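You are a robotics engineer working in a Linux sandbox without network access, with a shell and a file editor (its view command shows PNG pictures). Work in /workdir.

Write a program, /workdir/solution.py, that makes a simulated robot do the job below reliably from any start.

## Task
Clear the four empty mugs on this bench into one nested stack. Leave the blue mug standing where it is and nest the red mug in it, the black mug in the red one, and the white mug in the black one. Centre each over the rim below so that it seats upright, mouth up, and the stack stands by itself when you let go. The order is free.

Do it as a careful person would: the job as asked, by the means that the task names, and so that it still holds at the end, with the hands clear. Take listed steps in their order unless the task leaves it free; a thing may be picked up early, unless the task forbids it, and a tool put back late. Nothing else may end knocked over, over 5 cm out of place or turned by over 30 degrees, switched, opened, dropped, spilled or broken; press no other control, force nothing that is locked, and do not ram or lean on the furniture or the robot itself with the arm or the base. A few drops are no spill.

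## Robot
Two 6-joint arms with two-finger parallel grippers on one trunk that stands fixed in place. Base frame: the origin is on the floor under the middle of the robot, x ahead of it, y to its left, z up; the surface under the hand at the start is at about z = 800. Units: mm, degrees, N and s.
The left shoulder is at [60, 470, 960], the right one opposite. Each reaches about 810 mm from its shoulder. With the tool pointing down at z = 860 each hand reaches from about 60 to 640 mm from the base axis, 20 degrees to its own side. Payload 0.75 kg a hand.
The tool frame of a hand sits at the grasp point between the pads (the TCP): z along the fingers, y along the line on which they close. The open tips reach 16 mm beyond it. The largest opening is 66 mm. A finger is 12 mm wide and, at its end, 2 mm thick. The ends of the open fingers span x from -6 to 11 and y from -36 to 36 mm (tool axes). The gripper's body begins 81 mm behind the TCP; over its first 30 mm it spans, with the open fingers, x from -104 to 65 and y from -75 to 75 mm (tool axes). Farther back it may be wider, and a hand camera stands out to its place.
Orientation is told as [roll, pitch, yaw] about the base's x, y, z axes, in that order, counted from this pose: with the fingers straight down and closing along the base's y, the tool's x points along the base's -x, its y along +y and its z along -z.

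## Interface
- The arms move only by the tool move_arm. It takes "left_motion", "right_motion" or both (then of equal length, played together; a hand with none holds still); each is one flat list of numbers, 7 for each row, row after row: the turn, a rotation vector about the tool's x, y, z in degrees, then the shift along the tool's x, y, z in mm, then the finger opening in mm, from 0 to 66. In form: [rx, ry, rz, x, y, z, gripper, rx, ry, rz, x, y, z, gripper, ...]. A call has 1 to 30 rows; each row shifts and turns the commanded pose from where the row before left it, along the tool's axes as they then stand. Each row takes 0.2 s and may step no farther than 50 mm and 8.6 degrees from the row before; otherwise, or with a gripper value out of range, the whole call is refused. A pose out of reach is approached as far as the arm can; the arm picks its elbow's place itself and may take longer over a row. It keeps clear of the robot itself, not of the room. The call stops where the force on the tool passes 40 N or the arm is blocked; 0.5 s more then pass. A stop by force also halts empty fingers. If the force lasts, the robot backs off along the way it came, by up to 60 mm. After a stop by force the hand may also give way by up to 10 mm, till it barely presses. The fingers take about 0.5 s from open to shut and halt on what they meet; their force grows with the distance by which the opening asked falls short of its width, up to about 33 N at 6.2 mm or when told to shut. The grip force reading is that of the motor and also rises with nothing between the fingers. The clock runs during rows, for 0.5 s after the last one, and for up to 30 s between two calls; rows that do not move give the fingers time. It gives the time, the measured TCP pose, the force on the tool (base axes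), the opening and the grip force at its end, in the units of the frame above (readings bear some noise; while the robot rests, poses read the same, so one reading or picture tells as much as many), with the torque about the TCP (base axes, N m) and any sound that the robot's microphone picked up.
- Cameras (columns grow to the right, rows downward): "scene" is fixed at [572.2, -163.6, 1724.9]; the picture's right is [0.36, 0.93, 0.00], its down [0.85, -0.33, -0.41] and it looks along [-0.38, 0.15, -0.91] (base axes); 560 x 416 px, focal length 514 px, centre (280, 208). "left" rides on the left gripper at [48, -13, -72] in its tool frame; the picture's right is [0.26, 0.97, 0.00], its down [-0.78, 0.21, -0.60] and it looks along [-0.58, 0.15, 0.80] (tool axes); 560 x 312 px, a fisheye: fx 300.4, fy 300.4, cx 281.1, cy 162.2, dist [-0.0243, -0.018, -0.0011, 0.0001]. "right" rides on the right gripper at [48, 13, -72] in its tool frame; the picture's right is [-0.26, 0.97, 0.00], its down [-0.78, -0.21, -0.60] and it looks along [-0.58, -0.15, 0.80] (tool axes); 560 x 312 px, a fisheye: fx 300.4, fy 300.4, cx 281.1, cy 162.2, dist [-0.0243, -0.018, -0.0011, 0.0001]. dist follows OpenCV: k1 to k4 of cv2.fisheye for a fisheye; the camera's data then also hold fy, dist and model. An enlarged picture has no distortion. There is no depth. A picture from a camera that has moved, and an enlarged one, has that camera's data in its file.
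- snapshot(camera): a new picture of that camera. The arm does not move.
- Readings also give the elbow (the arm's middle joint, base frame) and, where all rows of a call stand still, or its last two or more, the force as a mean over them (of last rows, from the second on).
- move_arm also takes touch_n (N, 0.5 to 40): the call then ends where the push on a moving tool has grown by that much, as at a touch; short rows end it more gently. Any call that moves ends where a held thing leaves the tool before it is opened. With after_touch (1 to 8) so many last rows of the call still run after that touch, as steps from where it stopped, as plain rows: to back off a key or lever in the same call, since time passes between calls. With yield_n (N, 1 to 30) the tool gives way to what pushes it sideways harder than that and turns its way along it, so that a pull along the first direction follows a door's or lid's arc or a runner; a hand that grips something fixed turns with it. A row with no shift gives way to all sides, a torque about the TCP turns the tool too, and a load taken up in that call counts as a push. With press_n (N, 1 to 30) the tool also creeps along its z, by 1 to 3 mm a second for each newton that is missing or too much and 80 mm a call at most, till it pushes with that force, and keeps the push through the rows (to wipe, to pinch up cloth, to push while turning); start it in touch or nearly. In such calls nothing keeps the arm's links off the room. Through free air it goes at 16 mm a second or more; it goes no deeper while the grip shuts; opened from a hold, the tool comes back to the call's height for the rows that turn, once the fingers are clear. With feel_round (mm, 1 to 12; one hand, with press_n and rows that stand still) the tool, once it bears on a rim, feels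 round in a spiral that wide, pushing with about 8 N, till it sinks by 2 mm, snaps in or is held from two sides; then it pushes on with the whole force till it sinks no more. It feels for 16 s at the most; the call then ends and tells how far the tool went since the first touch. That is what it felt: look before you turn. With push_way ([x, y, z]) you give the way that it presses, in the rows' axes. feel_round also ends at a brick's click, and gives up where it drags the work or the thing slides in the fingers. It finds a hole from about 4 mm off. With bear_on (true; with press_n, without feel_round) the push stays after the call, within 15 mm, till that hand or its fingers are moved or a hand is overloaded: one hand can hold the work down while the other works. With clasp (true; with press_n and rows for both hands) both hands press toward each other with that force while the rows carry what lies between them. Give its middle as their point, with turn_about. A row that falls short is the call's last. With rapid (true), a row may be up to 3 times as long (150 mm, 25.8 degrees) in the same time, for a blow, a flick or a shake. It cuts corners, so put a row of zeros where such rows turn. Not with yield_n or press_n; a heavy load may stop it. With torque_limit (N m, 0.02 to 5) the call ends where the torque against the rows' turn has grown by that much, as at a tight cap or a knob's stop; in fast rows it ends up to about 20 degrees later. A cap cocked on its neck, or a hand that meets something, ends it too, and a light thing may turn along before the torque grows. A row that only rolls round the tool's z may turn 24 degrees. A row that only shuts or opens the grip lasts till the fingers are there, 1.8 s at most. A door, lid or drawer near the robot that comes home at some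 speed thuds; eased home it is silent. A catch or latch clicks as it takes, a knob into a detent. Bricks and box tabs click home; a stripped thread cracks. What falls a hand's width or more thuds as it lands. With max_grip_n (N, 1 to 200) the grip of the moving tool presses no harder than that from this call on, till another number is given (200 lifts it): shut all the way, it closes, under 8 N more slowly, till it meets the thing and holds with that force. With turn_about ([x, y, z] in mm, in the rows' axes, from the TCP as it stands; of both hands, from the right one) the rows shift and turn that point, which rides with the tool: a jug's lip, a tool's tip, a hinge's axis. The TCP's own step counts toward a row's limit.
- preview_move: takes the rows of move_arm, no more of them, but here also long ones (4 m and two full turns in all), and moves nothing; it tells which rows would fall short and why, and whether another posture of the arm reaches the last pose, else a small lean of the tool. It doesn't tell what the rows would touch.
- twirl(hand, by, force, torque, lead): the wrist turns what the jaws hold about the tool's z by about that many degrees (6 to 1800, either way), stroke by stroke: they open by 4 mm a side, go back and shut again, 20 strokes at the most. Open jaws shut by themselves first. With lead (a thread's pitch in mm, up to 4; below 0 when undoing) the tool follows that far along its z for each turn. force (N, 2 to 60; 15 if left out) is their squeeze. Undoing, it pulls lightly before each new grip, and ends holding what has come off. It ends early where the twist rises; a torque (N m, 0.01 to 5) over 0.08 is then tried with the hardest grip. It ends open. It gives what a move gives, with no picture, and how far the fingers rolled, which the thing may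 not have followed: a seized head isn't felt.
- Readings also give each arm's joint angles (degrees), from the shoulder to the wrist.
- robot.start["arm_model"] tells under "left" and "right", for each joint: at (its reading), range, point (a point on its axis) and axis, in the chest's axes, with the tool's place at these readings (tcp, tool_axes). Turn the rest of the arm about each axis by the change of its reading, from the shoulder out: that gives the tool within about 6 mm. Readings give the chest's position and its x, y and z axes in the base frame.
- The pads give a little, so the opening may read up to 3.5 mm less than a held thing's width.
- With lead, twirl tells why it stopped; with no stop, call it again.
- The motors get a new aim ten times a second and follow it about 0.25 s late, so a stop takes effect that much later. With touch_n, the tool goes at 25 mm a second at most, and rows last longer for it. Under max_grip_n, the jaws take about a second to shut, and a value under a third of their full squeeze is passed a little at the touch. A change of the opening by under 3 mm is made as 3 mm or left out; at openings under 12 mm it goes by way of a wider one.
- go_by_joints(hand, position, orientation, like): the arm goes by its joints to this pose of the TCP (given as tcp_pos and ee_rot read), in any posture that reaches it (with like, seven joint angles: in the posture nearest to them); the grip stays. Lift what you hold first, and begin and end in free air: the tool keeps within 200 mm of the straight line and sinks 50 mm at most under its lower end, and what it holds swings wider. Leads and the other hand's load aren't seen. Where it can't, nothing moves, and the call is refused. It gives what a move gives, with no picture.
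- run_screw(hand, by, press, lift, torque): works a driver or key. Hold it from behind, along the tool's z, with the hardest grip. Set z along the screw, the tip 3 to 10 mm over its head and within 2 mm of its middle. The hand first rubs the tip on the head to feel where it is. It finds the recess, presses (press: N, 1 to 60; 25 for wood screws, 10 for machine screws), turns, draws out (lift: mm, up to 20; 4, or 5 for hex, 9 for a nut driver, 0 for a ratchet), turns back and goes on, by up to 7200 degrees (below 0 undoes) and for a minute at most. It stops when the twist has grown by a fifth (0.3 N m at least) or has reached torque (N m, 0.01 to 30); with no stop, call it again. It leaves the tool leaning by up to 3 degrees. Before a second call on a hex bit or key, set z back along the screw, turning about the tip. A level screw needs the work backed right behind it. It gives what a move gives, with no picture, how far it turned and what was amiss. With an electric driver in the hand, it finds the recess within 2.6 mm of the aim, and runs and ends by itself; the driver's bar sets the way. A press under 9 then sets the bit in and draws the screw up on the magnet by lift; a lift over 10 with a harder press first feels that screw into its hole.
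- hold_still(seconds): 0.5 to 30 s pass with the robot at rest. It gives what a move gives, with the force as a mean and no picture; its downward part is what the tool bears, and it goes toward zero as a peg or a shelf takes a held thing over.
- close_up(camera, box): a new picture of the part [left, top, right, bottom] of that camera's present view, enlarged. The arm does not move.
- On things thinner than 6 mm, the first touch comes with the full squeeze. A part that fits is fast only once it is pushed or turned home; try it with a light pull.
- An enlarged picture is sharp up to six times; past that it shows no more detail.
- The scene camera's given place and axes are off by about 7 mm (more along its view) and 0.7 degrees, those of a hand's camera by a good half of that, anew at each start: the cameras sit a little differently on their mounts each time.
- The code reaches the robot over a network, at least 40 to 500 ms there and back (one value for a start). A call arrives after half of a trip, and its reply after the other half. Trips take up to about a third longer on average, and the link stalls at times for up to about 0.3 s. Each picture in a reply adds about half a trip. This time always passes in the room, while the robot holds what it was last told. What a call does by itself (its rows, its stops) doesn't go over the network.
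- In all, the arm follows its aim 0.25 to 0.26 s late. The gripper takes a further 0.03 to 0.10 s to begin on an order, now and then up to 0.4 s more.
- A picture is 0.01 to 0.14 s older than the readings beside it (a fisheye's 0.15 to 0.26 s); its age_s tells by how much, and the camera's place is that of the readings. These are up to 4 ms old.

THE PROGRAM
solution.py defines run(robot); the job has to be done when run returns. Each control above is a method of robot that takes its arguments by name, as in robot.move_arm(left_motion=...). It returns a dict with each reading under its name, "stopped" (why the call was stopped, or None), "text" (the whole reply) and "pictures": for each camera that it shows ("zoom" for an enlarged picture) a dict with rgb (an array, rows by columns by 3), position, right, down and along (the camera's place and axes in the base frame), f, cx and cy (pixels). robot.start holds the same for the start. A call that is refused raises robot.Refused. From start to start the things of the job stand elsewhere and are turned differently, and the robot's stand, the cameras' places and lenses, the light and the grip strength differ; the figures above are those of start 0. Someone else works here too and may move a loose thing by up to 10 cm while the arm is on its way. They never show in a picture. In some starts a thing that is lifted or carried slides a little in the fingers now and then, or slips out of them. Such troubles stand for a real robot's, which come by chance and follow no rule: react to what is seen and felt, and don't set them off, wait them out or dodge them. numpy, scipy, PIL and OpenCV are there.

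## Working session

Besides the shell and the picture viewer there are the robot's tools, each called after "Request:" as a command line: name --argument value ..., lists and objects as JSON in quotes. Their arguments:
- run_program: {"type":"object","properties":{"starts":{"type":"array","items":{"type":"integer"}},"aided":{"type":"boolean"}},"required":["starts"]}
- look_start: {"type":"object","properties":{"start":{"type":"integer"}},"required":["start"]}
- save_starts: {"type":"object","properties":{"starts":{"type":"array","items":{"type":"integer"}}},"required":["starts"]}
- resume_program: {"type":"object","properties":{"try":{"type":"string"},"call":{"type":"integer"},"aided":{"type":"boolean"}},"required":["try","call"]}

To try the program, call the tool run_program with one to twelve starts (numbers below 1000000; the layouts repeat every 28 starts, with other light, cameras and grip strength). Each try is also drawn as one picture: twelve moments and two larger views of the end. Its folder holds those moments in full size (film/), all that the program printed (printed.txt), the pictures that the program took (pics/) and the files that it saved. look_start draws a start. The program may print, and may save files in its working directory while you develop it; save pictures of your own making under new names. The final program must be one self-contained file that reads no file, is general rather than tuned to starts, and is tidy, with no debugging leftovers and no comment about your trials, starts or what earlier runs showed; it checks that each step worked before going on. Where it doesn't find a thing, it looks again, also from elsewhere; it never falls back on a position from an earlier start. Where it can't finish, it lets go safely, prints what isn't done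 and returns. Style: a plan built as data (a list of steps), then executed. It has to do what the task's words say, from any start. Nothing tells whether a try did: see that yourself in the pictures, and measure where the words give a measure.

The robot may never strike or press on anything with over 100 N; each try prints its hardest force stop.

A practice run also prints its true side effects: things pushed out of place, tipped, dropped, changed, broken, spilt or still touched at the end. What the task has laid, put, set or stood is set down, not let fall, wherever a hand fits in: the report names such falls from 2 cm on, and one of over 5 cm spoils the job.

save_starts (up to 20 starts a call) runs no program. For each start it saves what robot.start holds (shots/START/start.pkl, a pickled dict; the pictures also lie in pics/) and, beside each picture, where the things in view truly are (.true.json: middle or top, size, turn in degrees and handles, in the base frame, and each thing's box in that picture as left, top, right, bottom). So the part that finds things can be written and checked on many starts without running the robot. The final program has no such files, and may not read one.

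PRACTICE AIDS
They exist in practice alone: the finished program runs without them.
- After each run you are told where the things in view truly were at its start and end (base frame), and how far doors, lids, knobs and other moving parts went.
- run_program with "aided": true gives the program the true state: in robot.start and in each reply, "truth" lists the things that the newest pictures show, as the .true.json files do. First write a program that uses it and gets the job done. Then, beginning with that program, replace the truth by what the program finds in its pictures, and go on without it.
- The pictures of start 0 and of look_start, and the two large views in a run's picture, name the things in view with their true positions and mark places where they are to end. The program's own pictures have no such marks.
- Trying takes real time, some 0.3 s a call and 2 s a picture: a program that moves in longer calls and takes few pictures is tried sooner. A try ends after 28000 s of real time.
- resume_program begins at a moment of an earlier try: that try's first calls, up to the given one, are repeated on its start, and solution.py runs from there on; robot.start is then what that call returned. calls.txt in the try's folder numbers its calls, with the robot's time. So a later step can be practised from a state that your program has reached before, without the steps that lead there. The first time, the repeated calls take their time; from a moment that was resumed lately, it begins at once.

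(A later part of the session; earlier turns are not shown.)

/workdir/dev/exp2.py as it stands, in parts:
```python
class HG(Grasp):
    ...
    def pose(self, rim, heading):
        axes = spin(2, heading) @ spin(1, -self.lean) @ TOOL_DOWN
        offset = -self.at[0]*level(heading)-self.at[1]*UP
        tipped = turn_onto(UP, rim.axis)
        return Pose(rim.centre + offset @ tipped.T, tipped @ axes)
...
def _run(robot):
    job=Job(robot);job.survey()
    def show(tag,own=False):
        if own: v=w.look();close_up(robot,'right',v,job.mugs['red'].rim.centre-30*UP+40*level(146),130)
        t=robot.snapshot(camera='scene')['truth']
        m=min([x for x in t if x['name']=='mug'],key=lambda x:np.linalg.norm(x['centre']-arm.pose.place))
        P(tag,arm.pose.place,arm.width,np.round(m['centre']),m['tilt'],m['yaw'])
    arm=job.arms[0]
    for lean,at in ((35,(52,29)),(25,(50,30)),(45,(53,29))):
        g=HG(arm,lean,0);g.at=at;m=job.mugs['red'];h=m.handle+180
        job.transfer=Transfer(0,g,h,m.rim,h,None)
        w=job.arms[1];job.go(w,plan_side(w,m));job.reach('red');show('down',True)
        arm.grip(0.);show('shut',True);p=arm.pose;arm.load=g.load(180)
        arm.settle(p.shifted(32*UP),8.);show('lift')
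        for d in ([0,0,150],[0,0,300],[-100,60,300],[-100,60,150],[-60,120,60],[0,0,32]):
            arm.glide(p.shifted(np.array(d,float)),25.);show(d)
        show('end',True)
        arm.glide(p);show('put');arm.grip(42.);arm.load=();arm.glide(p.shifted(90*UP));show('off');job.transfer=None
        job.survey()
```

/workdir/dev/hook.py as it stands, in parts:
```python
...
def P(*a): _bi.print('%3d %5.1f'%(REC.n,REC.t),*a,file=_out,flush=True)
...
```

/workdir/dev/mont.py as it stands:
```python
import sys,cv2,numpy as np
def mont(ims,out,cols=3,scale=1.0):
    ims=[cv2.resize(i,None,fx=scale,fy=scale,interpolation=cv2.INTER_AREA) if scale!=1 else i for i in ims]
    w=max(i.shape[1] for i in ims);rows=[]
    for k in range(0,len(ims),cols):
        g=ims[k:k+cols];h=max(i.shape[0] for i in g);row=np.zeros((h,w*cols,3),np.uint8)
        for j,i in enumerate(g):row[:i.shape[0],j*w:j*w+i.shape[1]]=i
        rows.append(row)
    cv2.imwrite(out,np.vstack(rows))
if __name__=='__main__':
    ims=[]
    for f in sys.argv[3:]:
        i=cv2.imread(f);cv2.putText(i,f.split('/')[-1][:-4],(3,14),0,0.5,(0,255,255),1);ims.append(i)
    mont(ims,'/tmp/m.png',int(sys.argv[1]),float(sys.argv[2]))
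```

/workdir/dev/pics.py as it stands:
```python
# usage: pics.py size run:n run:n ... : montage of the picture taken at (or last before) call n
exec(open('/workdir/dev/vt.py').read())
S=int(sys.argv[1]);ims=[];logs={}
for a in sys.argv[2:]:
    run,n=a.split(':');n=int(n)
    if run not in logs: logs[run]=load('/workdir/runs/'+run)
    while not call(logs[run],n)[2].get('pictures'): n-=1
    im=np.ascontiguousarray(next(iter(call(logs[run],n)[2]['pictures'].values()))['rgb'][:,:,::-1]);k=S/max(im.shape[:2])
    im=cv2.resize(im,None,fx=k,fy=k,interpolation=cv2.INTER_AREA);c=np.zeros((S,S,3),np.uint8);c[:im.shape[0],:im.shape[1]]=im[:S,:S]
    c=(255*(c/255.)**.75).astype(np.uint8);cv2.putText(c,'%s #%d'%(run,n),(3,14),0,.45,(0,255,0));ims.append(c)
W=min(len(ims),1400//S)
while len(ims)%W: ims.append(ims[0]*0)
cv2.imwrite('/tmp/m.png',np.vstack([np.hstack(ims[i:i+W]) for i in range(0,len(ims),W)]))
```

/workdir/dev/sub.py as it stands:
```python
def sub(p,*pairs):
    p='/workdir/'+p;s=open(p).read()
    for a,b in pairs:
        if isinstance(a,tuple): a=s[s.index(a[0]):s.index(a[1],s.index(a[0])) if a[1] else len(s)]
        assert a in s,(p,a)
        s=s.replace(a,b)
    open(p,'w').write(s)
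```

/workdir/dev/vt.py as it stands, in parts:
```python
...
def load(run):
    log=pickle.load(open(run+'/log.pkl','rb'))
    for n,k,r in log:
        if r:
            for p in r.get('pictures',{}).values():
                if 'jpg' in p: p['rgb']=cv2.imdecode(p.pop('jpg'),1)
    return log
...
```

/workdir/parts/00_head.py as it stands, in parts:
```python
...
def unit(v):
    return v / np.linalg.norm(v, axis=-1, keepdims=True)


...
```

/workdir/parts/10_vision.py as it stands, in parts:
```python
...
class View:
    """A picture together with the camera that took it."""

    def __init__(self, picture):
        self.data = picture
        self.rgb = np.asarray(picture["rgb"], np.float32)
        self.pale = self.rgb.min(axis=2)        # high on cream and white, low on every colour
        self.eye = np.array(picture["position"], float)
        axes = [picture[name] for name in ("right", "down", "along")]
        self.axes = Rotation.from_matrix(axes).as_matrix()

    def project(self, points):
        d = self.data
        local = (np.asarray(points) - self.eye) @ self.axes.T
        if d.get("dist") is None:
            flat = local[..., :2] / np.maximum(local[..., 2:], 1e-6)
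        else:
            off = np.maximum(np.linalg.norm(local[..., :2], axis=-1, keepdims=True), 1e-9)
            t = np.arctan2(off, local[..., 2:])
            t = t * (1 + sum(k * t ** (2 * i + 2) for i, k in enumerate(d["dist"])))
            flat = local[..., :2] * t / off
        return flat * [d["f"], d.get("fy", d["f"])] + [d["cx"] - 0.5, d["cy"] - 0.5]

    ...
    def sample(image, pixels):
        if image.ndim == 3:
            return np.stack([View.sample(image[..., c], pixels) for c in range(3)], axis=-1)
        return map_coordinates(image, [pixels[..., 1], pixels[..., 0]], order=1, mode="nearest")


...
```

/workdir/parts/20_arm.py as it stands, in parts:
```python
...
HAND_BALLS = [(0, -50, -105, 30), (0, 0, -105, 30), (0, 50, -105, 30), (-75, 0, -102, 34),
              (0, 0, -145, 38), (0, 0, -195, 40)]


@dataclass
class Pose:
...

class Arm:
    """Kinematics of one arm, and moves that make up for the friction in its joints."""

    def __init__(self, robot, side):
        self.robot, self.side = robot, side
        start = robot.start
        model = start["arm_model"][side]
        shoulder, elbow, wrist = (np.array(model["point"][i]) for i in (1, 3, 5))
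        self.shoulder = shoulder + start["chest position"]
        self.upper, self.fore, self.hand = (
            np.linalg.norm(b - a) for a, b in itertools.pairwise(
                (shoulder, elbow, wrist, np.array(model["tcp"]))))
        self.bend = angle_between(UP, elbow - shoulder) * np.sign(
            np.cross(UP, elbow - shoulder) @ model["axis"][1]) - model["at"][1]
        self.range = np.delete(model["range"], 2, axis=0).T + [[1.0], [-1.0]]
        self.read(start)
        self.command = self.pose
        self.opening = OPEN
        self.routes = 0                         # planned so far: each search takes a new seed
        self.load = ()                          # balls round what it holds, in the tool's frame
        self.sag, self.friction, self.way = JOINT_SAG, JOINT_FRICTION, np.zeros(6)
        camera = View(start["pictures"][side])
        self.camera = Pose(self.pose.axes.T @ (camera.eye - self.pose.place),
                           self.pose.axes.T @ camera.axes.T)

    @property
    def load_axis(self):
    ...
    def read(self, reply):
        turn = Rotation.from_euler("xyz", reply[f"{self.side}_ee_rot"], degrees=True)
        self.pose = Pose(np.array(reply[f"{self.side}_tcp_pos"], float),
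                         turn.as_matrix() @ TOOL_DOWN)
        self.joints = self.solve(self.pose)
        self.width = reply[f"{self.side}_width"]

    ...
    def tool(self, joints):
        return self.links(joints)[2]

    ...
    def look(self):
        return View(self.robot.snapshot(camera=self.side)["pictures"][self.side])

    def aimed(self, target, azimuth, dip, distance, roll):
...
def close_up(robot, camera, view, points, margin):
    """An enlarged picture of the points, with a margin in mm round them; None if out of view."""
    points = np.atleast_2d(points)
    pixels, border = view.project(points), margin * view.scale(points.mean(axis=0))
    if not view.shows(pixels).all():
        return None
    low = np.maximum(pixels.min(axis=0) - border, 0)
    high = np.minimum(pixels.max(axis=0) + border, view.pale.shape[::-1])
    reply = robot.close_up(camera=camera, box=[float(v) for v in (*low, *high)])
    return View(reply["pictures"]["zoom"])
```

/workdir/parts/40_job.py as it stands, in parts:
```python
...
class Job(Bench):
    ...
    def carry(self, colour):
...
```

```bash
cd /workdir; grep -v "survey\|approach\|poised" runs/020_start15/dbg.txt | cut -c1-170
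```

```text
 16  23.8 down 0.721262609292809 tcp [408.2 166.4 861.5] w41.9 F[ 2. -5.  6.]
 19  23.8 down [408.2 166.4 861.5] 41.9 [440. 143. 847.] 0 145.0
 23  26.8 shut [408.1 166.7 860.9] 10.2 [440. 142. 848.] 0 147.0
 25  29.4 lift [407.5 168.  889. ] 10.2 [434. 147. 861.] 18 147.0
 27  31.5 [0, 0, 150] [ 408.3  170.  1008. ] 10.2 [432. 150. 976.] 23 147.0
 29  34.1 [0, 0, 300] [ 409.2  164.9 1158.5] 10.2 [ 431.  143. 1126.] 23 146.0
 31  36.2 [-100, 60, 300] [ 306.7  230.5 1167.5] 10.2 [ 328.  207. 1136.] 21 146.0
 33  38.8 [-100, 60, 150] [ 307.3  225.6 1005.5] 10.2 [327. 205. 971.] 27 147.0
 35  41.0 [-60, 120, 60] [349.4 286.  921.2] 10.2 [374. 269. 888.] 25 148.0
 37  43.4 [0, 0, 32] [409.7 166.1 897.5] 10.2 [433. 148. 864.] 25 147.0
 40  43.4 end [409.7 166.1 897.5] 10.2 [433. 147. 864.] 25 147.0
 42  46.4 put [406.7 165.9 860.1] 9.9 [439. 144. 848.] 0 149.0
 45  51.7 off [408.8 168.4 953.7] 41.9 [439. 144. 847.] 0 149.0
 61  77.3 down 1.4526794217656638 tcp [407.1 162.8 862.3] w41.9 F[ 4. -3.  6.]
 64  77.3 down [407.1 162.8 862.3] 41.9 [439. 144. 847.] 0 149.0
 68  79.8 shut [406.9 162.7 861.5] 9.3 [438. 142. 848.] 0 152.0
 71  83.7 lift [405.6 162.8 894.2] 9.3 [432. 144. 870.] 12 152.0
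 73  85.8 [0, 0, 150] [ 403.4  164.2 1010.1] 9.3 [429. 144. 985.] 13 151.0
 75  88.4 [0, 0, 300] [ 408.7  161.7 1157.6] 9.3 [ 433.  141. 1132.] 14 150.0
 77  90.6 [-100, 60, 300] [ 304.6  226.3 1166.4] 9.3 [ 327.  206. 1139.] 15 151.0
 79  93.2 [-100, 60, 150] [ 309.6  222.1 1006.2] 9.3 [332. 203. 978.] 17 151.0
 81  95.3 [-60, 120, 60] [345.9 280.3 920.7] 9.3 [372. 263. 894.] 16 152.0
 83  97.7 [0, 0, 32] [409.3 164.1 895.3] 9.3 [435. 147. 868.] 16 152.0
 86  97.7 end [409.3 164.1 895.3] 9.3 [435. 147. 868.] 16 152.0
 88 100.8 put [407.4 162.1 863.6] 9.3 [438. 142. 849.] 1 152.0
 91 106.0 off [407.5 161.7 957.4] 42.2 [438. 143. 847.] 0 152.0
107 132.2 down 1.6756106374268316 tcp [405.9 159.3 863.7] w41.9 F[ 0. -4.  4.]
110 132.2 down [405.9 159.3 863.7] 41.9 [438. 143. 847.] 0 152.0
114 134.7 shut [405.3 160.  861.8] 10.9 [437. 142. 848.] 0 155.0
116 137.2 lift [403.  160.9 889.7] 10.6 [432. 145. 861.] 19 155.0
118 139.4 [0, 0, 150] [ 403.4  161.4 1008.5] 10.6 [430. 145. 974.] 30 155.0
120 142.0 [0, 0, 300] [ 404.6  160.6 1161.8] 10.6 [ 431.  142. 1128.] 29 155.0
122 144.1 [-100, 60, 300] [ 304.3  221.3 1167.7] 10.6 [ 329.  202. 1133.] 30 154.0
124 146.7 [-100, 60, 150] [ 306.3  220.7 1008.8] 10.6 [328. 205. 969.] 35 156.0
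126 148.9 [-60, 120, 60] [347.  278.6 922.8] 10.6 [369. 264. 883.] 35 156.0
128 151.2 [0, 0, 32] [406.  160.4 897.5] 10.6 [434. 152. 864.] 26 165.0
131 151.2 end [406.  160.4 897.5] 10.6 [435. 152. 864.] 26 165.0
133 154.3 put [405.5 158.1 860.2] 10.2 [438. 147. 848.] 0 161.0
136 159.5 off [406.  160.9 953.1] 42.2 [438. 147. 847.] 0 161.0
```

```bash
cd /workdir; python3 dev/pics.py 460 020_start15:22 020_start15:39 020_start15:67 020_start15:85 020_start15:113 020_start15:130
```

```text
(no output)
```

View /tmp/m.png

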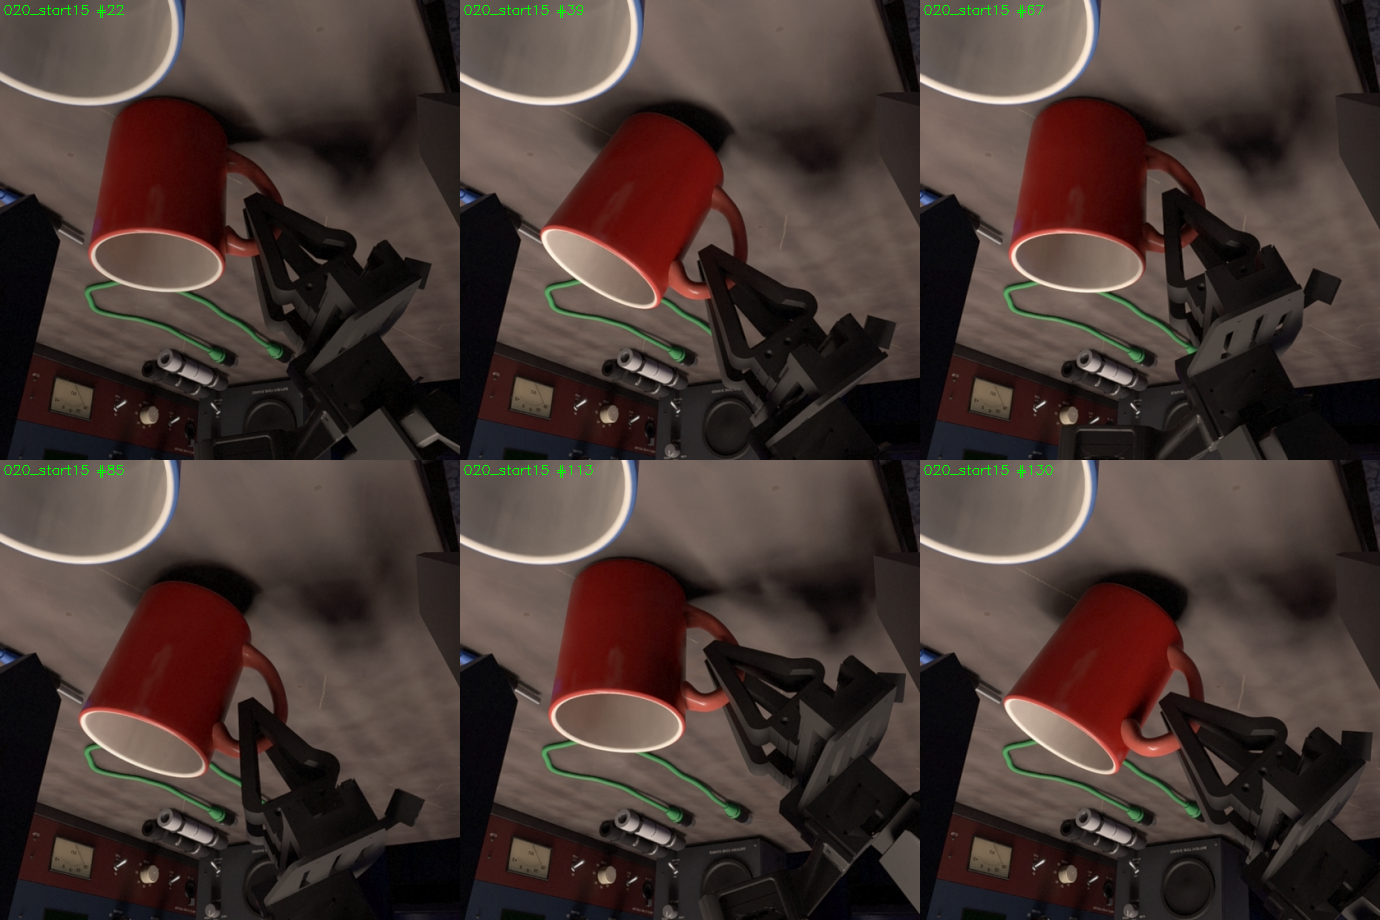

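```bash
cd /workdir; cat > /tmp/tips.py <<'E'
exec(open('/workdir/dev/vt.py').read())
ims=[]
for s,side in ((15,'left'),(15,'right'),(2,'left'),(2,'right'),(0,'left'),(4,'left')):
    st=pickle.load(open(f'/workdir/shots/{s}/start.pkl','rb'))
    class R: start=st
    a=Arm(R,side);v=View(st['pictures'][side]);w=st[side+'_width']/2
    im=np.ascontiguousarray((255*(v.rgb[:,:,::-1]/255)**.6).astype(np.uint8));im=cv2.resize(im,None,fx=1.25,fy=1.25)
    for sg in(1,-1):
        p=(v.project(a.pose.carry(np.array([[-6,sg*w,16],[6,sg*w,16],[11,sg*w,0],[0,sg*w,0],[-6,sg*w,-30]])))+.5)*1.25-.5
        for x,y in p: cv2.circle(im,(int(x*16),int(y*16)),24,(0,255,0),-1,cv2.LINE_AA,4)
    print(s,side,a.camera.place)
    ims.append(im)
cv2.imwrite('/tmp/m.png',np.vstack([np.hstack(ims[i:i+2]) for i in (0,2,4)]))
E
python3 /tmp/tips.py
```

```text
15 left [ 48.73 -12.94 -72.32]
15 right [ 47.68  12.78 -72.55]
2 left [ 48.49 -13.47 -72.96]
2 right [ 48.68  12.63 -72.4 ]
0 left [ 47.99 -13.26 -73.36]
4 left [ 48.09 -13.04 -73.28]
```

View /tmp/m.png

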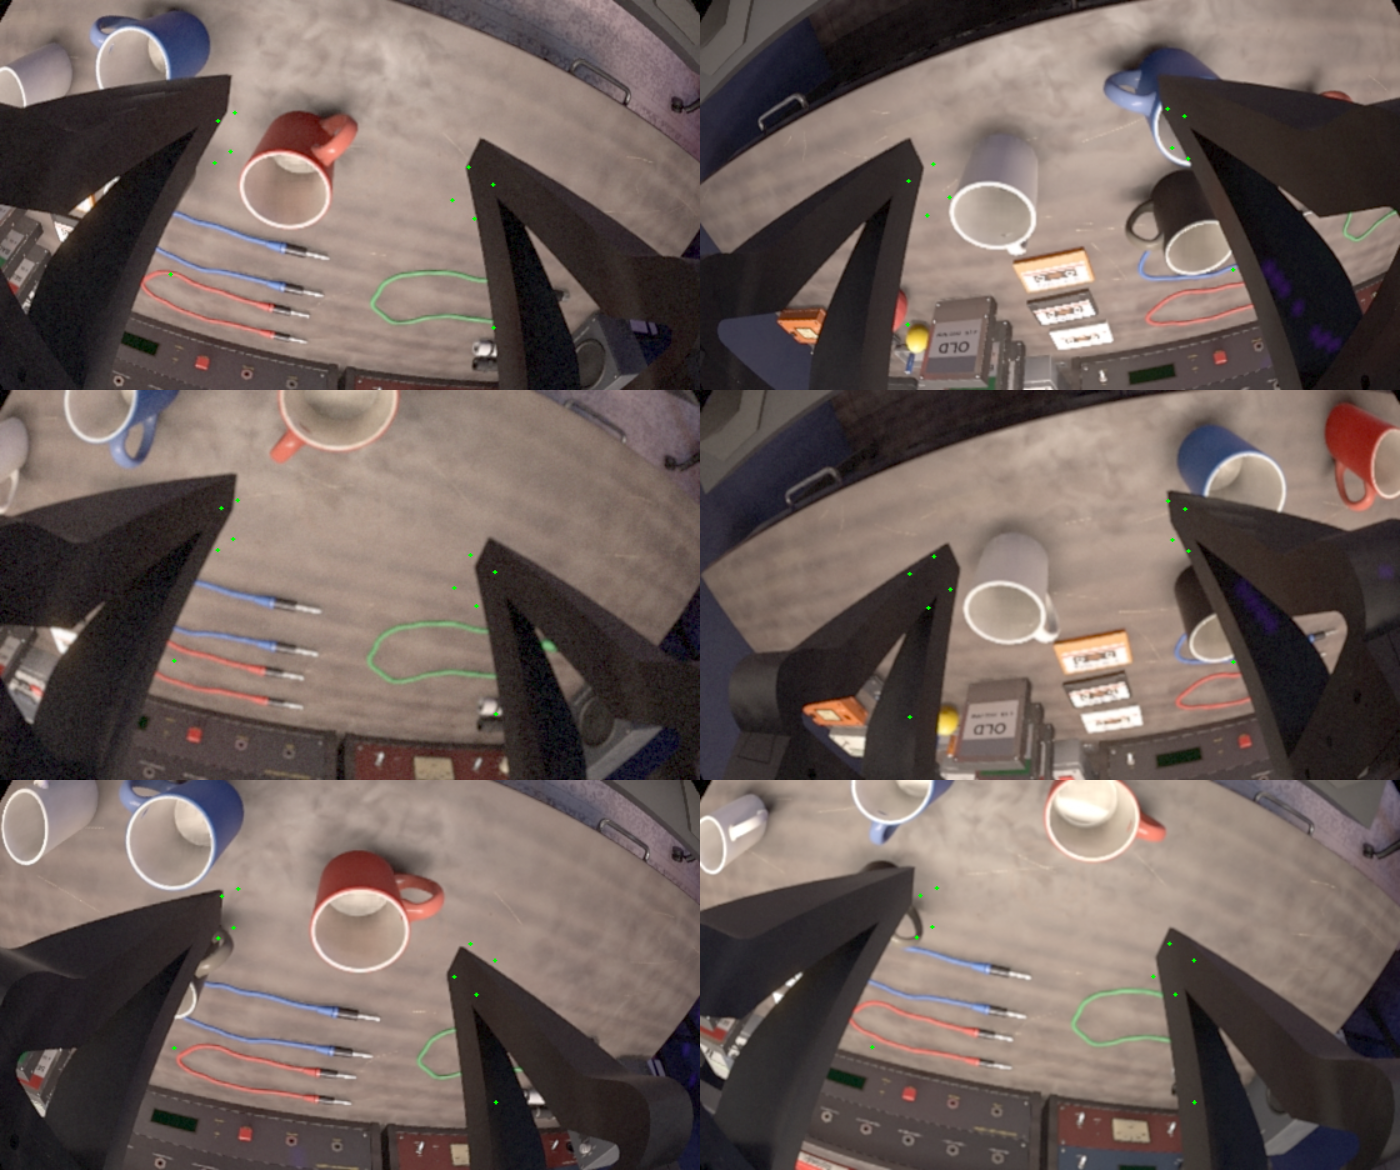

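```bash
cd /workdir
cat > dev/fingers.py <<'E'
exec(open('/workdir/dev/vt.py').read())
from scipy.optimize import minimize
D=[]
for s in range(40):
    st=pickle.load(open(f'/workdir/shots/{s}/start.pkl','rb'))
    for side in ('left','right'):
        class R: start=st
        a=Arm(R,side);v=View(st['pictures'][side])
        g=np.stack(np.gradient(cv2.GaussianBlur(np.sqrt(v.rgb.max(axis=2)),(0,0),1.2))[::-1],-1);g/=np.linalg.norm(g,axis=-1,keepdims=True)+.4
        D.append((s,side,a.pose,a.width,v,g))
def pts(M,w):
    line=np.concatenate([np.linspace(a,b,n)[1:-1] for (a,b),n in zip(zip(M,M[1:]),(14,7,14))])
    al=np.concatenate([np.tile(unit(b-a),(n-2,1)) for (a,b),n in zip(zip(M,M[1:]),(14,7,14))])
    return [((line+[0,w/2,0])*[1,sg,1],al*[1,sg,1],sg) for sg in(1,-1)]
def score(d,M,shifts):
    s,side,pose,w,v,g=d;tot=0
    for p,al,sg in pts(M,w):
        t=unit(v.project(pose.carry(p+al))-v.project(pose.carry(p)));n=sg*t[:,::-1]*[1,-1]
        tot=tot+np.sum(v.sample(g,v.project(pose.carry(p-shifts[:,None])))*n,-1).mean(-1)/2
    return tot
def cal(d,M,c=np.zeros(3),steps=(2.,.7,.25)):
    for st in steps:
        k=np.arange(-7,8)*st if st==2 else np.arange(-3,4)*st
        G=c+np.stack(np.meshgrid(k,k,k),-1).reshape(-1,3);sc=score(d,M,G);c=G[np.argmax(sc)]
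    return c,sc.max()
M=np.array([[16,12,-8],[6,2,16],[-6,0,16],[-6,0,-20.]])
if __name__=='__main__':
    print([cal(D[0],M)],score(D[0],M,np.zeros((1,3))))
    for it in range(4):
        R=[cal(d,M) for d in D];C=np.array([r[0] for r in R]);S=np.array([r[1] for r in R])
        print(it,'mean',C.mean(0),'sd',C.std(0),'score',np.percentile(S,[0,10,50,90]))
        good=[i for i in np.argsort(-S)[:40]]
        def mk(x): return np.array([[x[0],x[1],-8],[x[2],x[3],16],[x[4],x[5],16],[x[6],x[7],-20]])
        x0=M[:,:2].ravel()
        r=minimize(lambda x:-np.mean([score(D[i],mk(x),C[i][None])[0] for i in good])+.002*((x[4]+6)**2+x[5]**2),x0,method='Powell',options=dict(maxfev=350,xtol=.05))
        M=mk(r.x);print(M.tolist(),r.fun)
    pickle.dump(M,open('/tmp/M.pkl','wb'))
E
time python3 dev/fingers.py
```

```text
Traceback (most recent call last):
  File "/workdir/dev/fingers.py", line 28, in <module>
    print([cal(D[0],M)],score(D[0],M,np.zeros((1,3))))
           ~~~^^^^^^^^
  File "/workdir/dev/fingers.py", line 24, in cal
    G=c+np.stack(np.meshgrid(k,k,k),-1).reshape(-1,3);sc=score(d,M,G);c=G[np.argmax(sc)]
                                                         ~~~~~^^^^^^^
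  File "/workdir/dev/fingers.py", line 19, in score
    tot=tot+np.sum(v.sample(g,v.project(pose.carry(p-shifts[:,None])))*n,-1).mean(-1)/2
                   ~~~~~~~~^^^^^^^^^^^^^^^^^^^^^^^^^^^^^^^^^^^^^^^^^^^
  File "<string>", line 131, in sample
IndexError: index 2 is out of bounds for axis 2 with size 2

real	0m3.478s
user	0m2.981s
sys	0m0.576s
```

```bash
cd /workdir; sed -i 's/for c in range(3)\], axis=-1)/for c in range(image.shape[2])],\n                            axis=-1)/' parts/10_vision.py; grep -n -A2 "image.shape\[2\]" parts/10_vision.py; time python3 dev/fingers.py
```

```text
37:            return np.stack([View.sample(image[..., c], pixels) for c in range(image.shape[2])],
38-                            axis=-1)
39-        return map_coordinates(image, [pixels[..., 1], pixels[..., 0]], order=1, mode="nearest")
[(array([-12.95,  11.3 , -14.95]), np.float64(0.18255425282454393))] [-0.1]
0 mean [-4.6  -2.32  1.7 ] sd [ 8.25  9.97 10.81] score [0.11 0.13 0.16 0.21]
[[16.045002707105386, 11.43395343777275, -8.0], [5.958247593651606, 2.6487613572614945, 16.0], [-6.337626057769033, -0.029946773032185407, 16.0], [-5.733613190679599, -0.01336277085174033, -20.0]] -0.19859542004367145
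1 mean [-5.09 -2.5   1.96] sd [ 7.62 10.51 10.82] score [0.11 0.13 0.16 0.23]
[[16.024635374590563, 11.181433385624798, -8.0], [6.04050038909532, 2.908897440200647, 16.0], [-6.534948232642963, -0.12263241261406037, 16.0], [-5.647626818387229, 0.06580960595925756, -20.0]] -0.20203674261226887
2 mean [-5.17 -3.12  3.13] sd [ 7.26 10.48 10.53] score [0.11 0.13 0.17 0.23]
[[16.11040366516568, 10.814499862883991, -8.0], [5.998718333299402, 3.3539390819409984, 16.0], [-6.608292211626442, -0.2976108608258809, 16.0], [-5.640053307990839, 0.2249320096624779, -20.0]] -0.2035085286557524
3 mean [-5.36 -2.81  3.12] sd [ 7.07 10.45 10.5 ] score [0.12 0.14 0.17 0.25]
[[16.19943953659082, 10.480503720023643, -8.0], [5.975673621665014, 3.7898418906591824, 16.0], [-6.612624205149191, -0.47187397464014674, 16.0], [-5.642231406972661, 0.32097758622733685, -20.0]] -0.20639706772355423
real	0m33.631s
user	0m31.478s
sys	0m2.343s
```

```bash
cd /workdir; sed -i 's/n=sg\*t\[:,::-1\]\*\[1,-1\]/n=-sg*t[:,::-1]*[1,-1]/' dev/fingers.py; cat >> dev/fingers.py <<'E'
    ims=[]
    for i in list(np.argsort(S)[:4])+[30,31]:
        s,side,pose,w,v,g=D[i];im=np.ascontiguousarray((255*(v.rgb[:,:,::-1]/255)**.6).astype(np.uint8));im=cv2.resize(im,None,fx=1.25,fy=1.25)
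        c,sc=cal(D[i],M);cv2.putText(im,'%d %s %s %.2f'%(s,side,c,sc),(5,380),0,.5,(0,255,255))
        for p,_,_ in pts(M,w):
            for x,y in (v.project(pose.carry(p-c))+.5)*1.25-.5: cv2.circle(im,(int(x*16),int(y*16)),20,(0,255,0),-1,cv2.LINE_AA,4)
        ims.append(im)
    cv2.imwrite('/tmp/m.png',np.vstack([np.hstack(ims[i:i+2]) for i in (0,2,4)]))
E
time python3 dev/fingers.py
```

```text
[(array([2.45, 3.75, 0.05]), np.float64(0.4545937768710523))] [0.1]
0 mean [ 0.61  0.59 -0.84] sd [4.68 3.88 6.58] score [0.3  0.36 0.41 0.49]
[[13.915716998440514, 7.367120319944281, -8.0], [7.749716322586364, 0.38879062072700254, 16.0], [-3.4826319614916703, 0.4262505818976746, 16.0], [-8.293199230995107, 0.2682279869405082, -20.0]] -0.6390829386423155
1 mean [-0.21  0.29  0.18] sd [4.22 2.88 4.72] score [0.52 0.62 0.69 0.78]
[[13.605118348668912, 8.071841418676357, -8.0], [7.883619556128222, 0.16500086549962142, 16.0], [-3.5204168801187747, 0.4827387097724357, 16.0], [-9.759090575036488, 1.039834344028082, -20.0]] -0.7490295028958113
2 mean [-0.24  0.31  0.23] sd [4.26 2.89 4.74] score [0.53 0.63 0.7  0.79]
[[13.187870645614417, 9.331046253174732, -8.0], [7.920177498285504, 0.05329340411448165, 16.0], [-3.7264079147859204, 0.6198036201529029, 16.0], [-11.53345760809506, 1.912624484250553, -20.0]] -0.7538965611854004
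3 mean [-0.3   0.24  0.4 ] sd [4.35 2.88 4.85] score [0.52 0.64 0.71 0.79]
[[13.098064758258936, 9.64424757058639, -8.0], [7.87346884150331, 0.10551507742537908, 16.0], [-3.7653297245149226, 0.6067385010195054, 16.0], [-12.813213390232356, 2.5974434141555522, -20.0]] -0.7587364688899325
real	0m42.104s
user	0m39.789s
sys	0m2.503s
```

View /tmp/m.png

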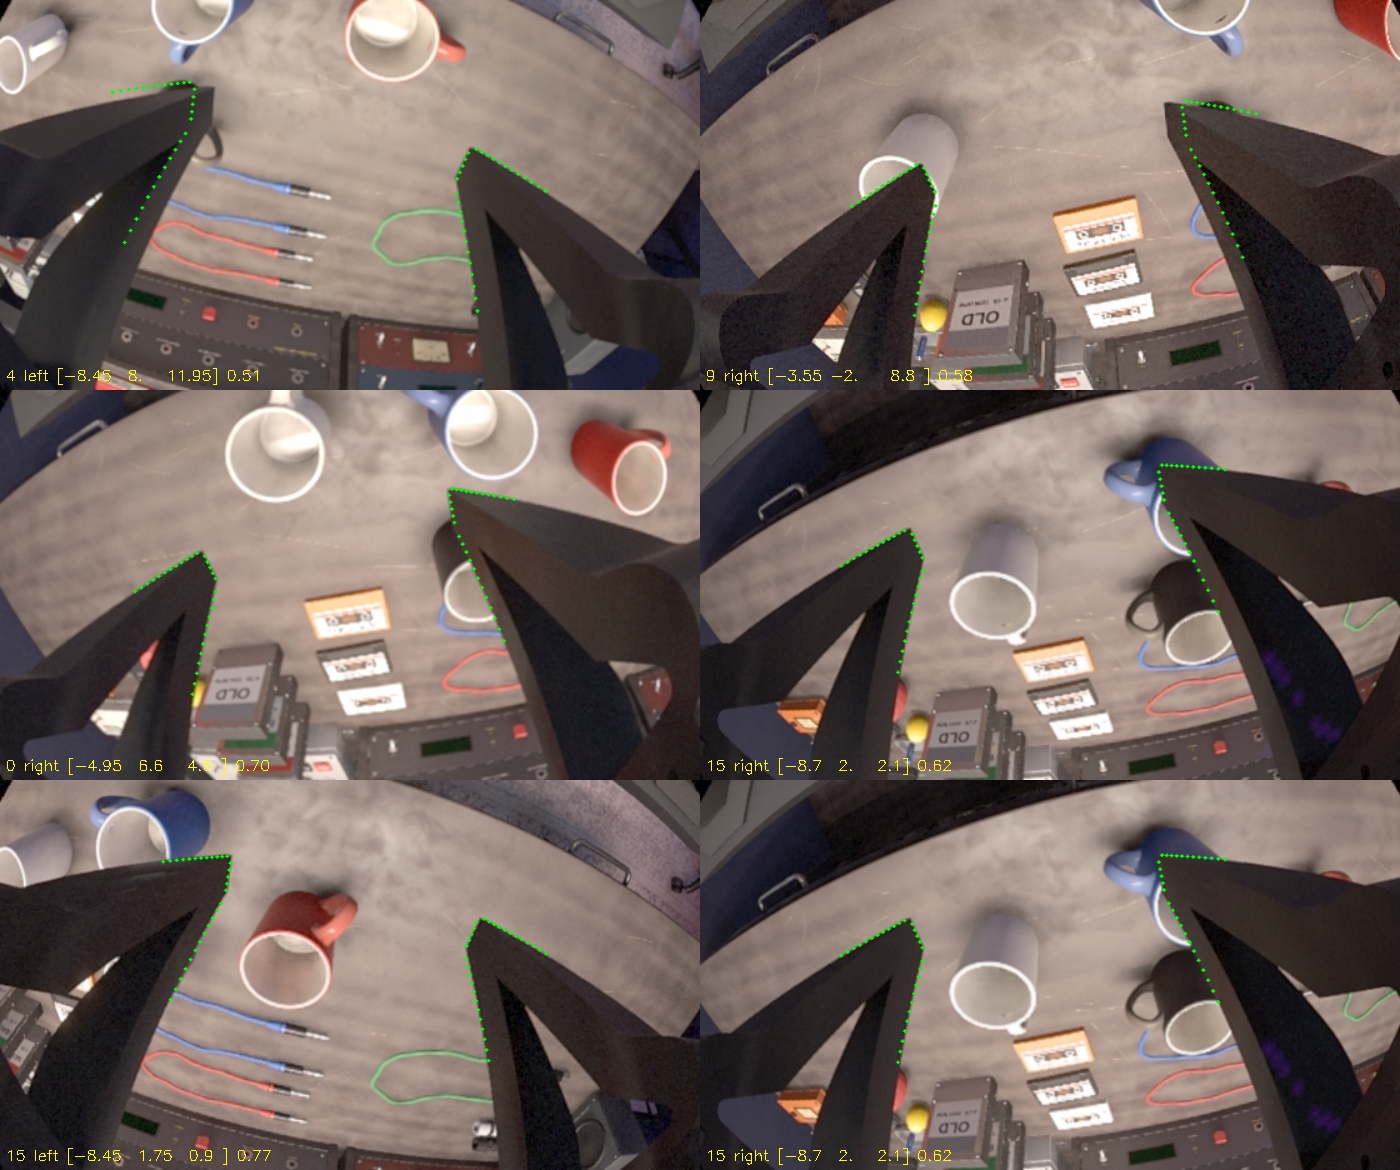

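```bash
cd /workdir; cat > dev/fingers2.py <<'E'
exec(open('/workdir/dev/fingers.py').read().split("if __name__")[0].replace('(14,7,14)','(14,7,16)').replace('(0,0),1.2','(0,0),1.6').replace('+.4','+.25'))
M=np.array([[15.3,13.6,-18],[7.9,.1,16],[-3.8,.6,16],[-16.5,3.4,-35.]])
k=np.arange(-14,14.1,1.);G=np.stack(np.meshgrid(k,k,k),-1).reshape(-1,3)
def cal2(d,M):
    sc=score(d,M,G);return cal(d,M,G[np.argmax(sc)],(.3,))
from multiprocessing import Pool
def f(i): return cal2(D[i],M)
t0=time.time()
with Pool(2) as P: R=P.map(f,range(80))
print((time.time()-t0)/40)
for it in range(4):
    if it: R=[cal(d,M,c,(.6,.25)) for d,c in zip(D,C)]
    C=np.array([r[0] for r in R]);S=np.array([r[1] for r in R])
    print(it,'mean',C.mean(0),'sd',C.std(0),'score',np.percentile(S,[0,10,50,90]))
    good=[i for i in np.argsort(-S)[:50]]
    def mk(x): return np.array([[x[0],x[1],-18],[x[2],x[3],16],[x[4],x[5],16],[x[6],x[7],-35]])
    r=minimize(lambda x:-np.mean([score(D[i],mk(x),C[i][None])[0] for i in good]),M[:,:2].ravel(),method='Powell',options=dict(maxfev=400,xtol=.05))
    M=mk(r.x);print(M.round(1).tolist(),r.fun)
ims=[]
for i in list(np.argsort(S)[:6]):
    s,side,pose,w,v,g=D[i];im=np.ascontiguousarray((255*(v.rgb[:,:,::-1]/255)**.6).astype(np.uint8));im=cv2.resize(im,None,fx=.8,fy=.8)
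    c,sc=cal2(D[i],M);cv2.putText(im,'%d %s %s %.2f'%(s,side,c,sc),(5,240),0,.5,(0,255,255))
    for p,_,_ in pts(M,w):
        for x,y in (v.project(pose.carry(p-c))+.5)*.8-.5: cv2.circle(im,(int(x*16),int(y*16)),16,(0,255,0),-1,cv2.LINE_AA,4)
    ims.append(im)
cv2.imwrite('/tmp/m.png',np.vstack([np.hstack(ims[i:i+3]) for i in (0,3)]))
E
time python3 dev/fingers2.py
```

```text
0.32350270748138427
0 mean [-0.07  0.27 -0.16] sd [4.2  2.8  4.29] score [0.68 0.71 0.75 0.83]
[[14.7, 15.4, -18.0], [7.8, 0.4, 16.0], [-2.1, 0.1, 16.0], [-18.0, 4.0, -35.0]] -0.7940777173732311
1 mean [-0.08  0.25 -0.19] sd [4.22 2.82 4.19] score [0.69 0.72 0.76 0.83]
[[14.6, 15.8, -18.0], [7.8, 0.4, 16.0], [-1.9, 0.1, 16.0], [-18.4, 4.1, -35.0]] -0.7965997536373867
2 mean [-0.07  0.26 -0.22] sd [4.24 2.83 4.2 ] score [0.69 0.72 0.76 0.83]
[[14.5, 15.8, -18.0], [7.8, 0.4, 16.0], [-1.8, 0.1, 16.0], [-18.4, 4.1, -35.0]] -0.7967504563512935
3 mean [-0.05  0.26 -0.27] sd [4.25 2.83 4.22] score [0.69 0.72 0.76 0.83]
[[14.5, 15.9, -18.0], [7.8, 0.5, 16.0], [-1.8, 0.1, 16.0], [-18.4, 4.1, -35.0]] -0.7968189166547414
real	0m31.916s
user	0m41.611s
sys	0m3.004s
```

View /tmp/m.png

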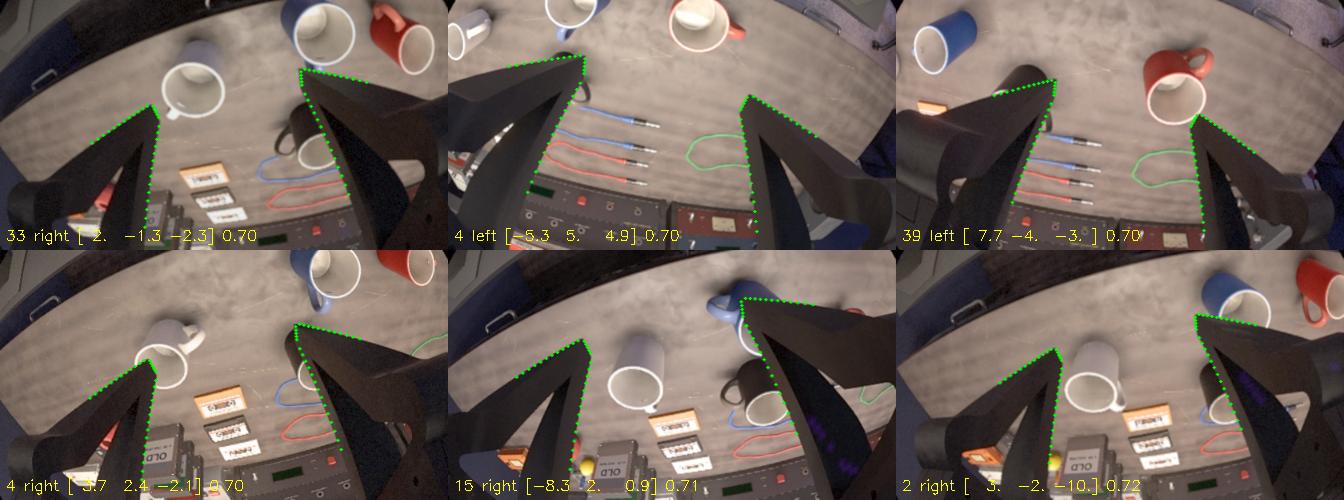

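```bash
cd /workdir; python3 - <<'E'
exec(open('/workdir/dev/sub.py').read())
sub('parts/10_vision.py',
('''    """A picture together with the camera that took it."""

    def __init__(self, picture):
        self.data = picture
''','''    """A picture together with the camera that took it, which lies `off` its given place."""

    def __init__(self, picture, off=0.0):
        self.data, self.off = picture, off
'''),
('np.array(picture["position"], float)','np.array(picture["position"], float) + off'),
('''            off = np.maximum(np.linalg.norm(local[..., :2], axis=-1, keepdims=True), 1e-9)
            t = np.arctan2(off, local[..., 2:])''','''            out = np.maximum(np.linalg.norm(local[..., :2], axis=-1, keepdims=True), 1e-9)
            t = np.arctan2(out, local[..., 2:])'''),
('flat = local[..., :2] * t / off','flat = local[..., :2] * t / out'))
sub('parts/20_arm.py',
('''              (0, 0, -145, 38), (0, 0, -195, 40)]
''','''              (0, 0, -145, 38), (0, 0, -195, 40)]
# The corners of a finger's outline, as the hand's own camera sees it.
FINGER_OUTLINE = np.array([[14.5, 15.9, -18], [7.8, 0.5, 16], [-1.8, 0.1, 16], [-18.4, 4.1, -35]])
'''),
('''class Arm:
''','''def mount_error(view, tool, opening):
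    """How far a hand's camera lies off its given place in the tool's frame, going by its fingers."""
    shade = cv2.GaussianBlur(np.sqrt(view.rgb.max(axis=2)), (0, 0), 1.6)
    slope = np.stack(np.gradient(shade)[::-1], axis=-1)
    slope /= np.linalg.norm(slope, axis=-1, keepdims=True) + 0.25
    edges = [np.linspace(a, b, count) + [0, opening / 2, 0]
             for (a, b), count in zip(itertools.pairwise(FINGER_OUTLINE), (14, 7, 16))]
    points, normals = [], []
    for edge, sign in itertools.product(edges, (1, -1)):
        along = np.gradient(view.project(tool.carry(edge * [1, sign, 1])), axis=0)
        points += list(edge[1:-1] * [1, sign, 1])
        normals += list(sign * unit(along)[1:-1, ::-1] * [-1, 1])
    best = np.zeros(3)
    for steps in (np.arange(-14.0, 15.0), np.arange(-0.9, 1.0, 0.3)):
        errors = best + np.array(list(itertools.product(steps, repeat=3)))
        pixels = view.project(tool.carry(np.array(points) - errors[:, None]))
        fit = np.sum(view.sample(slope, pixels) * normals, axis=-1).mean(axis=1)
        best = errors[np.argmax(fit)]
    return best if fit.max() > 0.55 else None


class Arm:
'''),
('''                           self.pose.axes.T @ camera.axes.T)
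''','''                           self.pose.axes.T @ camera.axes.T)
        self.mount = mount_error(camera, self.pose, self.width)
'''),
('''        return View(self.robot.snapshot(camera=self.side)["pictures"][self.side])
''','''        picture = self.robot.snapshot(camera=self.side)["pictures"][self.side]
        if self.mount is None:
            self.mount = mount_error(View(picture), self.pose, self.width)
        return View(picture, 0.0 if self.mount is None else self.pose.axes @ self.mount)
'''),
('return View(reply["pictures"]["zoom"])','return View(reply["pictures"]["zoom"], view.off)'))
s=open('dev/exp2.py').read()
s=s.replace("((35,(52,29)),(25,(50,30)),(45,(53,29)))","((25,(47,30)),(25,(47,38)),(35,(49,32)))")
open('dev/exp2.py','w').write(s)
E
cat > /tmp/t.py <<'E'
exec(open('/workdir/dev/vt.py').read())
for r in ('016_start15','016_start2','016_start16'):
    L=load('runs/'+r)
    class R: start=L[0][2]
    A={s:Arm(R,s) for s in('left','right')};print(r,[a.mount for a in A.values()])
    for n,k,rep in L[1:]:
        if rep and 'left_tcp_pos' in rep:
            for a in A.values(): a.read(rep)
        if n=='snapshot' and k['camera']!='scene':
            a=A[k['camera']];print('  ',a.side[0],int(a.width),mount_error(View(rep['pictures'][a.side]),a.pose,a.width),end='')
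    print()
E
python3 /tmp/t.py; cat parts/*.py dev/hook.py dev/exp2.py > solution.py
```

```text
016_start15 [array([-8.4,  2. ,  1.1]), array([-8.4,  2. ,  1.1])]
   l 41 [-11.    4.    8.7]   l 41 [-9.   1.7  0.7]   r 65 [-9.6  2.4  0.9]   r 41 None   r 41 None   l 65 None   r 41 None   r 41 None   l 65 None   r 41 None   r 41 [-8.7  2.   0.1]   r 41 [-8.7  2.  -0.3]   l 65 None   r 41 [-8.7  2.3  1.1]
016_start2 [array([-7.3, -0. ,  3.6]), array([  3.,  -2., -10.])]
   l 42 [-7.  -0.6  4.1]   l 42 [-7.3 -0.4  3.9]   r 66 [ 2.7 -2.3 -8.4]   r 42 [  2.7  -1.7 -10. ]   r 42 [  3.  -2. -10.]   l 66 None   r 42 None   r 42 None   l 66 None
016_start16 [array([ 0.3,  1.7, -1.6]), array([-1. , -3. , -1.3])]
   l 42 [ 1.3  2.3 -0.9]   l 42 [ 2.   2.  -3.7]   r 42 [-0.  -3.  -1.7]   r 42 [ 0.4 -3.3 -3.1]   l 65 None   r 42 [-0.7 -3.  -2.3]   r 42 [-0.7 -3.  -2.9]   l 65 None   r 41 [-0.3 -2.3 -2.1]   r 41 [-1. -2. -2.]   l 65 None
```

Request:
run_program --starts '[15]' --aided true

```text
start 15: the program crashed; ended at 163 s after 134 calls; force stops 1, the hardest at 40 N; side effects: mug0 tipped; mug0 is still touched; picture: runs/021_start15/film.png
truly, at the start (base frame, mm): mug middle [440.0, 143.0, 847.0], turned 145.0 degrees; mug middle [368.0, -32.0, 847.0], turned -115.0 degrees; mug middle [518.0, -37.0, 847.0], turned -99.0 degrees; mug middle [443.0, -208.0, 847.0], turned 1.0 degrees; blue second plug middle [602.0, 158.0, 807.0], turned 0.0 degrees; rehearsal cassette middle [607.0, -200.0, 805.0], turned -89.0 degrees
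truly, at the end (base frame, mm): mug middle [402.0, 154.0, 856.0], turned -120.0 degrees; mug middle [368.0, -32.0, 847.0], turned -115.0 degrees; mug middle [518.0, -37.0, 847.0], turned -99.0 degrees; mug middle [443.0, -208.0, 847.0], turned 1.0 degrees; blue second plug middle [602.0, 158.0, 807.0], turned 0.0 degrees; blue patch lead middle [640.0, 13.0, 804.0]; session bench purple drawer middle [456.0, -30.0, 678.0], slid to 0.0 (shut 0.0, open 340.0); blue first plug middle [677.0, 168.0, 807.0], turned 0.0 degrees; red second plug middle [732.0, 158.0, 807.0], turned 0.0 degrees; microphone lead middle [639.0, 381.0, 805.0]; red patch lead middle [770.0, 14.0, 804.0]; rehearsal cassette middle [607.0, -200.0, 805.0], turned -89.0 degrees; red first plug middle [807.0, 168.0, 807.0], turned 0.0 degrees
truly, parts that move: session bench purple drawer slides from 0 (shut) to 340 (open) mm: 0 at the start, 0 to 0 on the way, 0 at the end; session bench black drawer slides from 0 (shut) to 340 (open) mm: 0 at the start, 0 to 0 on the way, 0 at the end; green microphone end plug release tab turns from 0 (shut) to 9 (open) degrees: -0 at the start, -0 to -0 on the way, -0 at the end
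Traceback (most recent call last):
  File "solution.py", line 1479, in run
    try: _run(REC)
         ~~~~^^^^^
  File "solution.py", line 1519, in _run
    arm.glide(p);show('put');arm.grip(42.);arm.load=();arm.glide(p.shifted(90*UP));show('off');job.transfer=None
    ~~~~~~~~~^^^
  File "solution.py", line 687, in glide
    self.trace([self.solve(pose) for pose in between(self.pose, target, pace, 2.0)])
    ~~~~~~~~~~^^^^^^^^^^^^^^^^^^^^^^^^^^^^^^^^^^^^^^^^^^^^^^^^^^^^^^^^^^^^^^^^^^^^^^
  File "solution.py", line 655, in trace
    if not self.follow([self.tool(q) for q in commands + commands[-1:]]):
           ~~~~~~~~~~~^^^^^^^^^^^^^^^^^^^^^^^^^^^^^^^^^^^^^^^^^^^^^^^^^^
  File "solution.py", line 634, in follow
    raise Setback(f"the {self.side} arm was stopped ({reply['stopped']})")
<run_path>.Setback: the left arm was stopped (stopped in row 7 (left hand): the force on the tool passed its limit at 40 N (the readings are from after the stop); the commanded pose is now the measured one)
```

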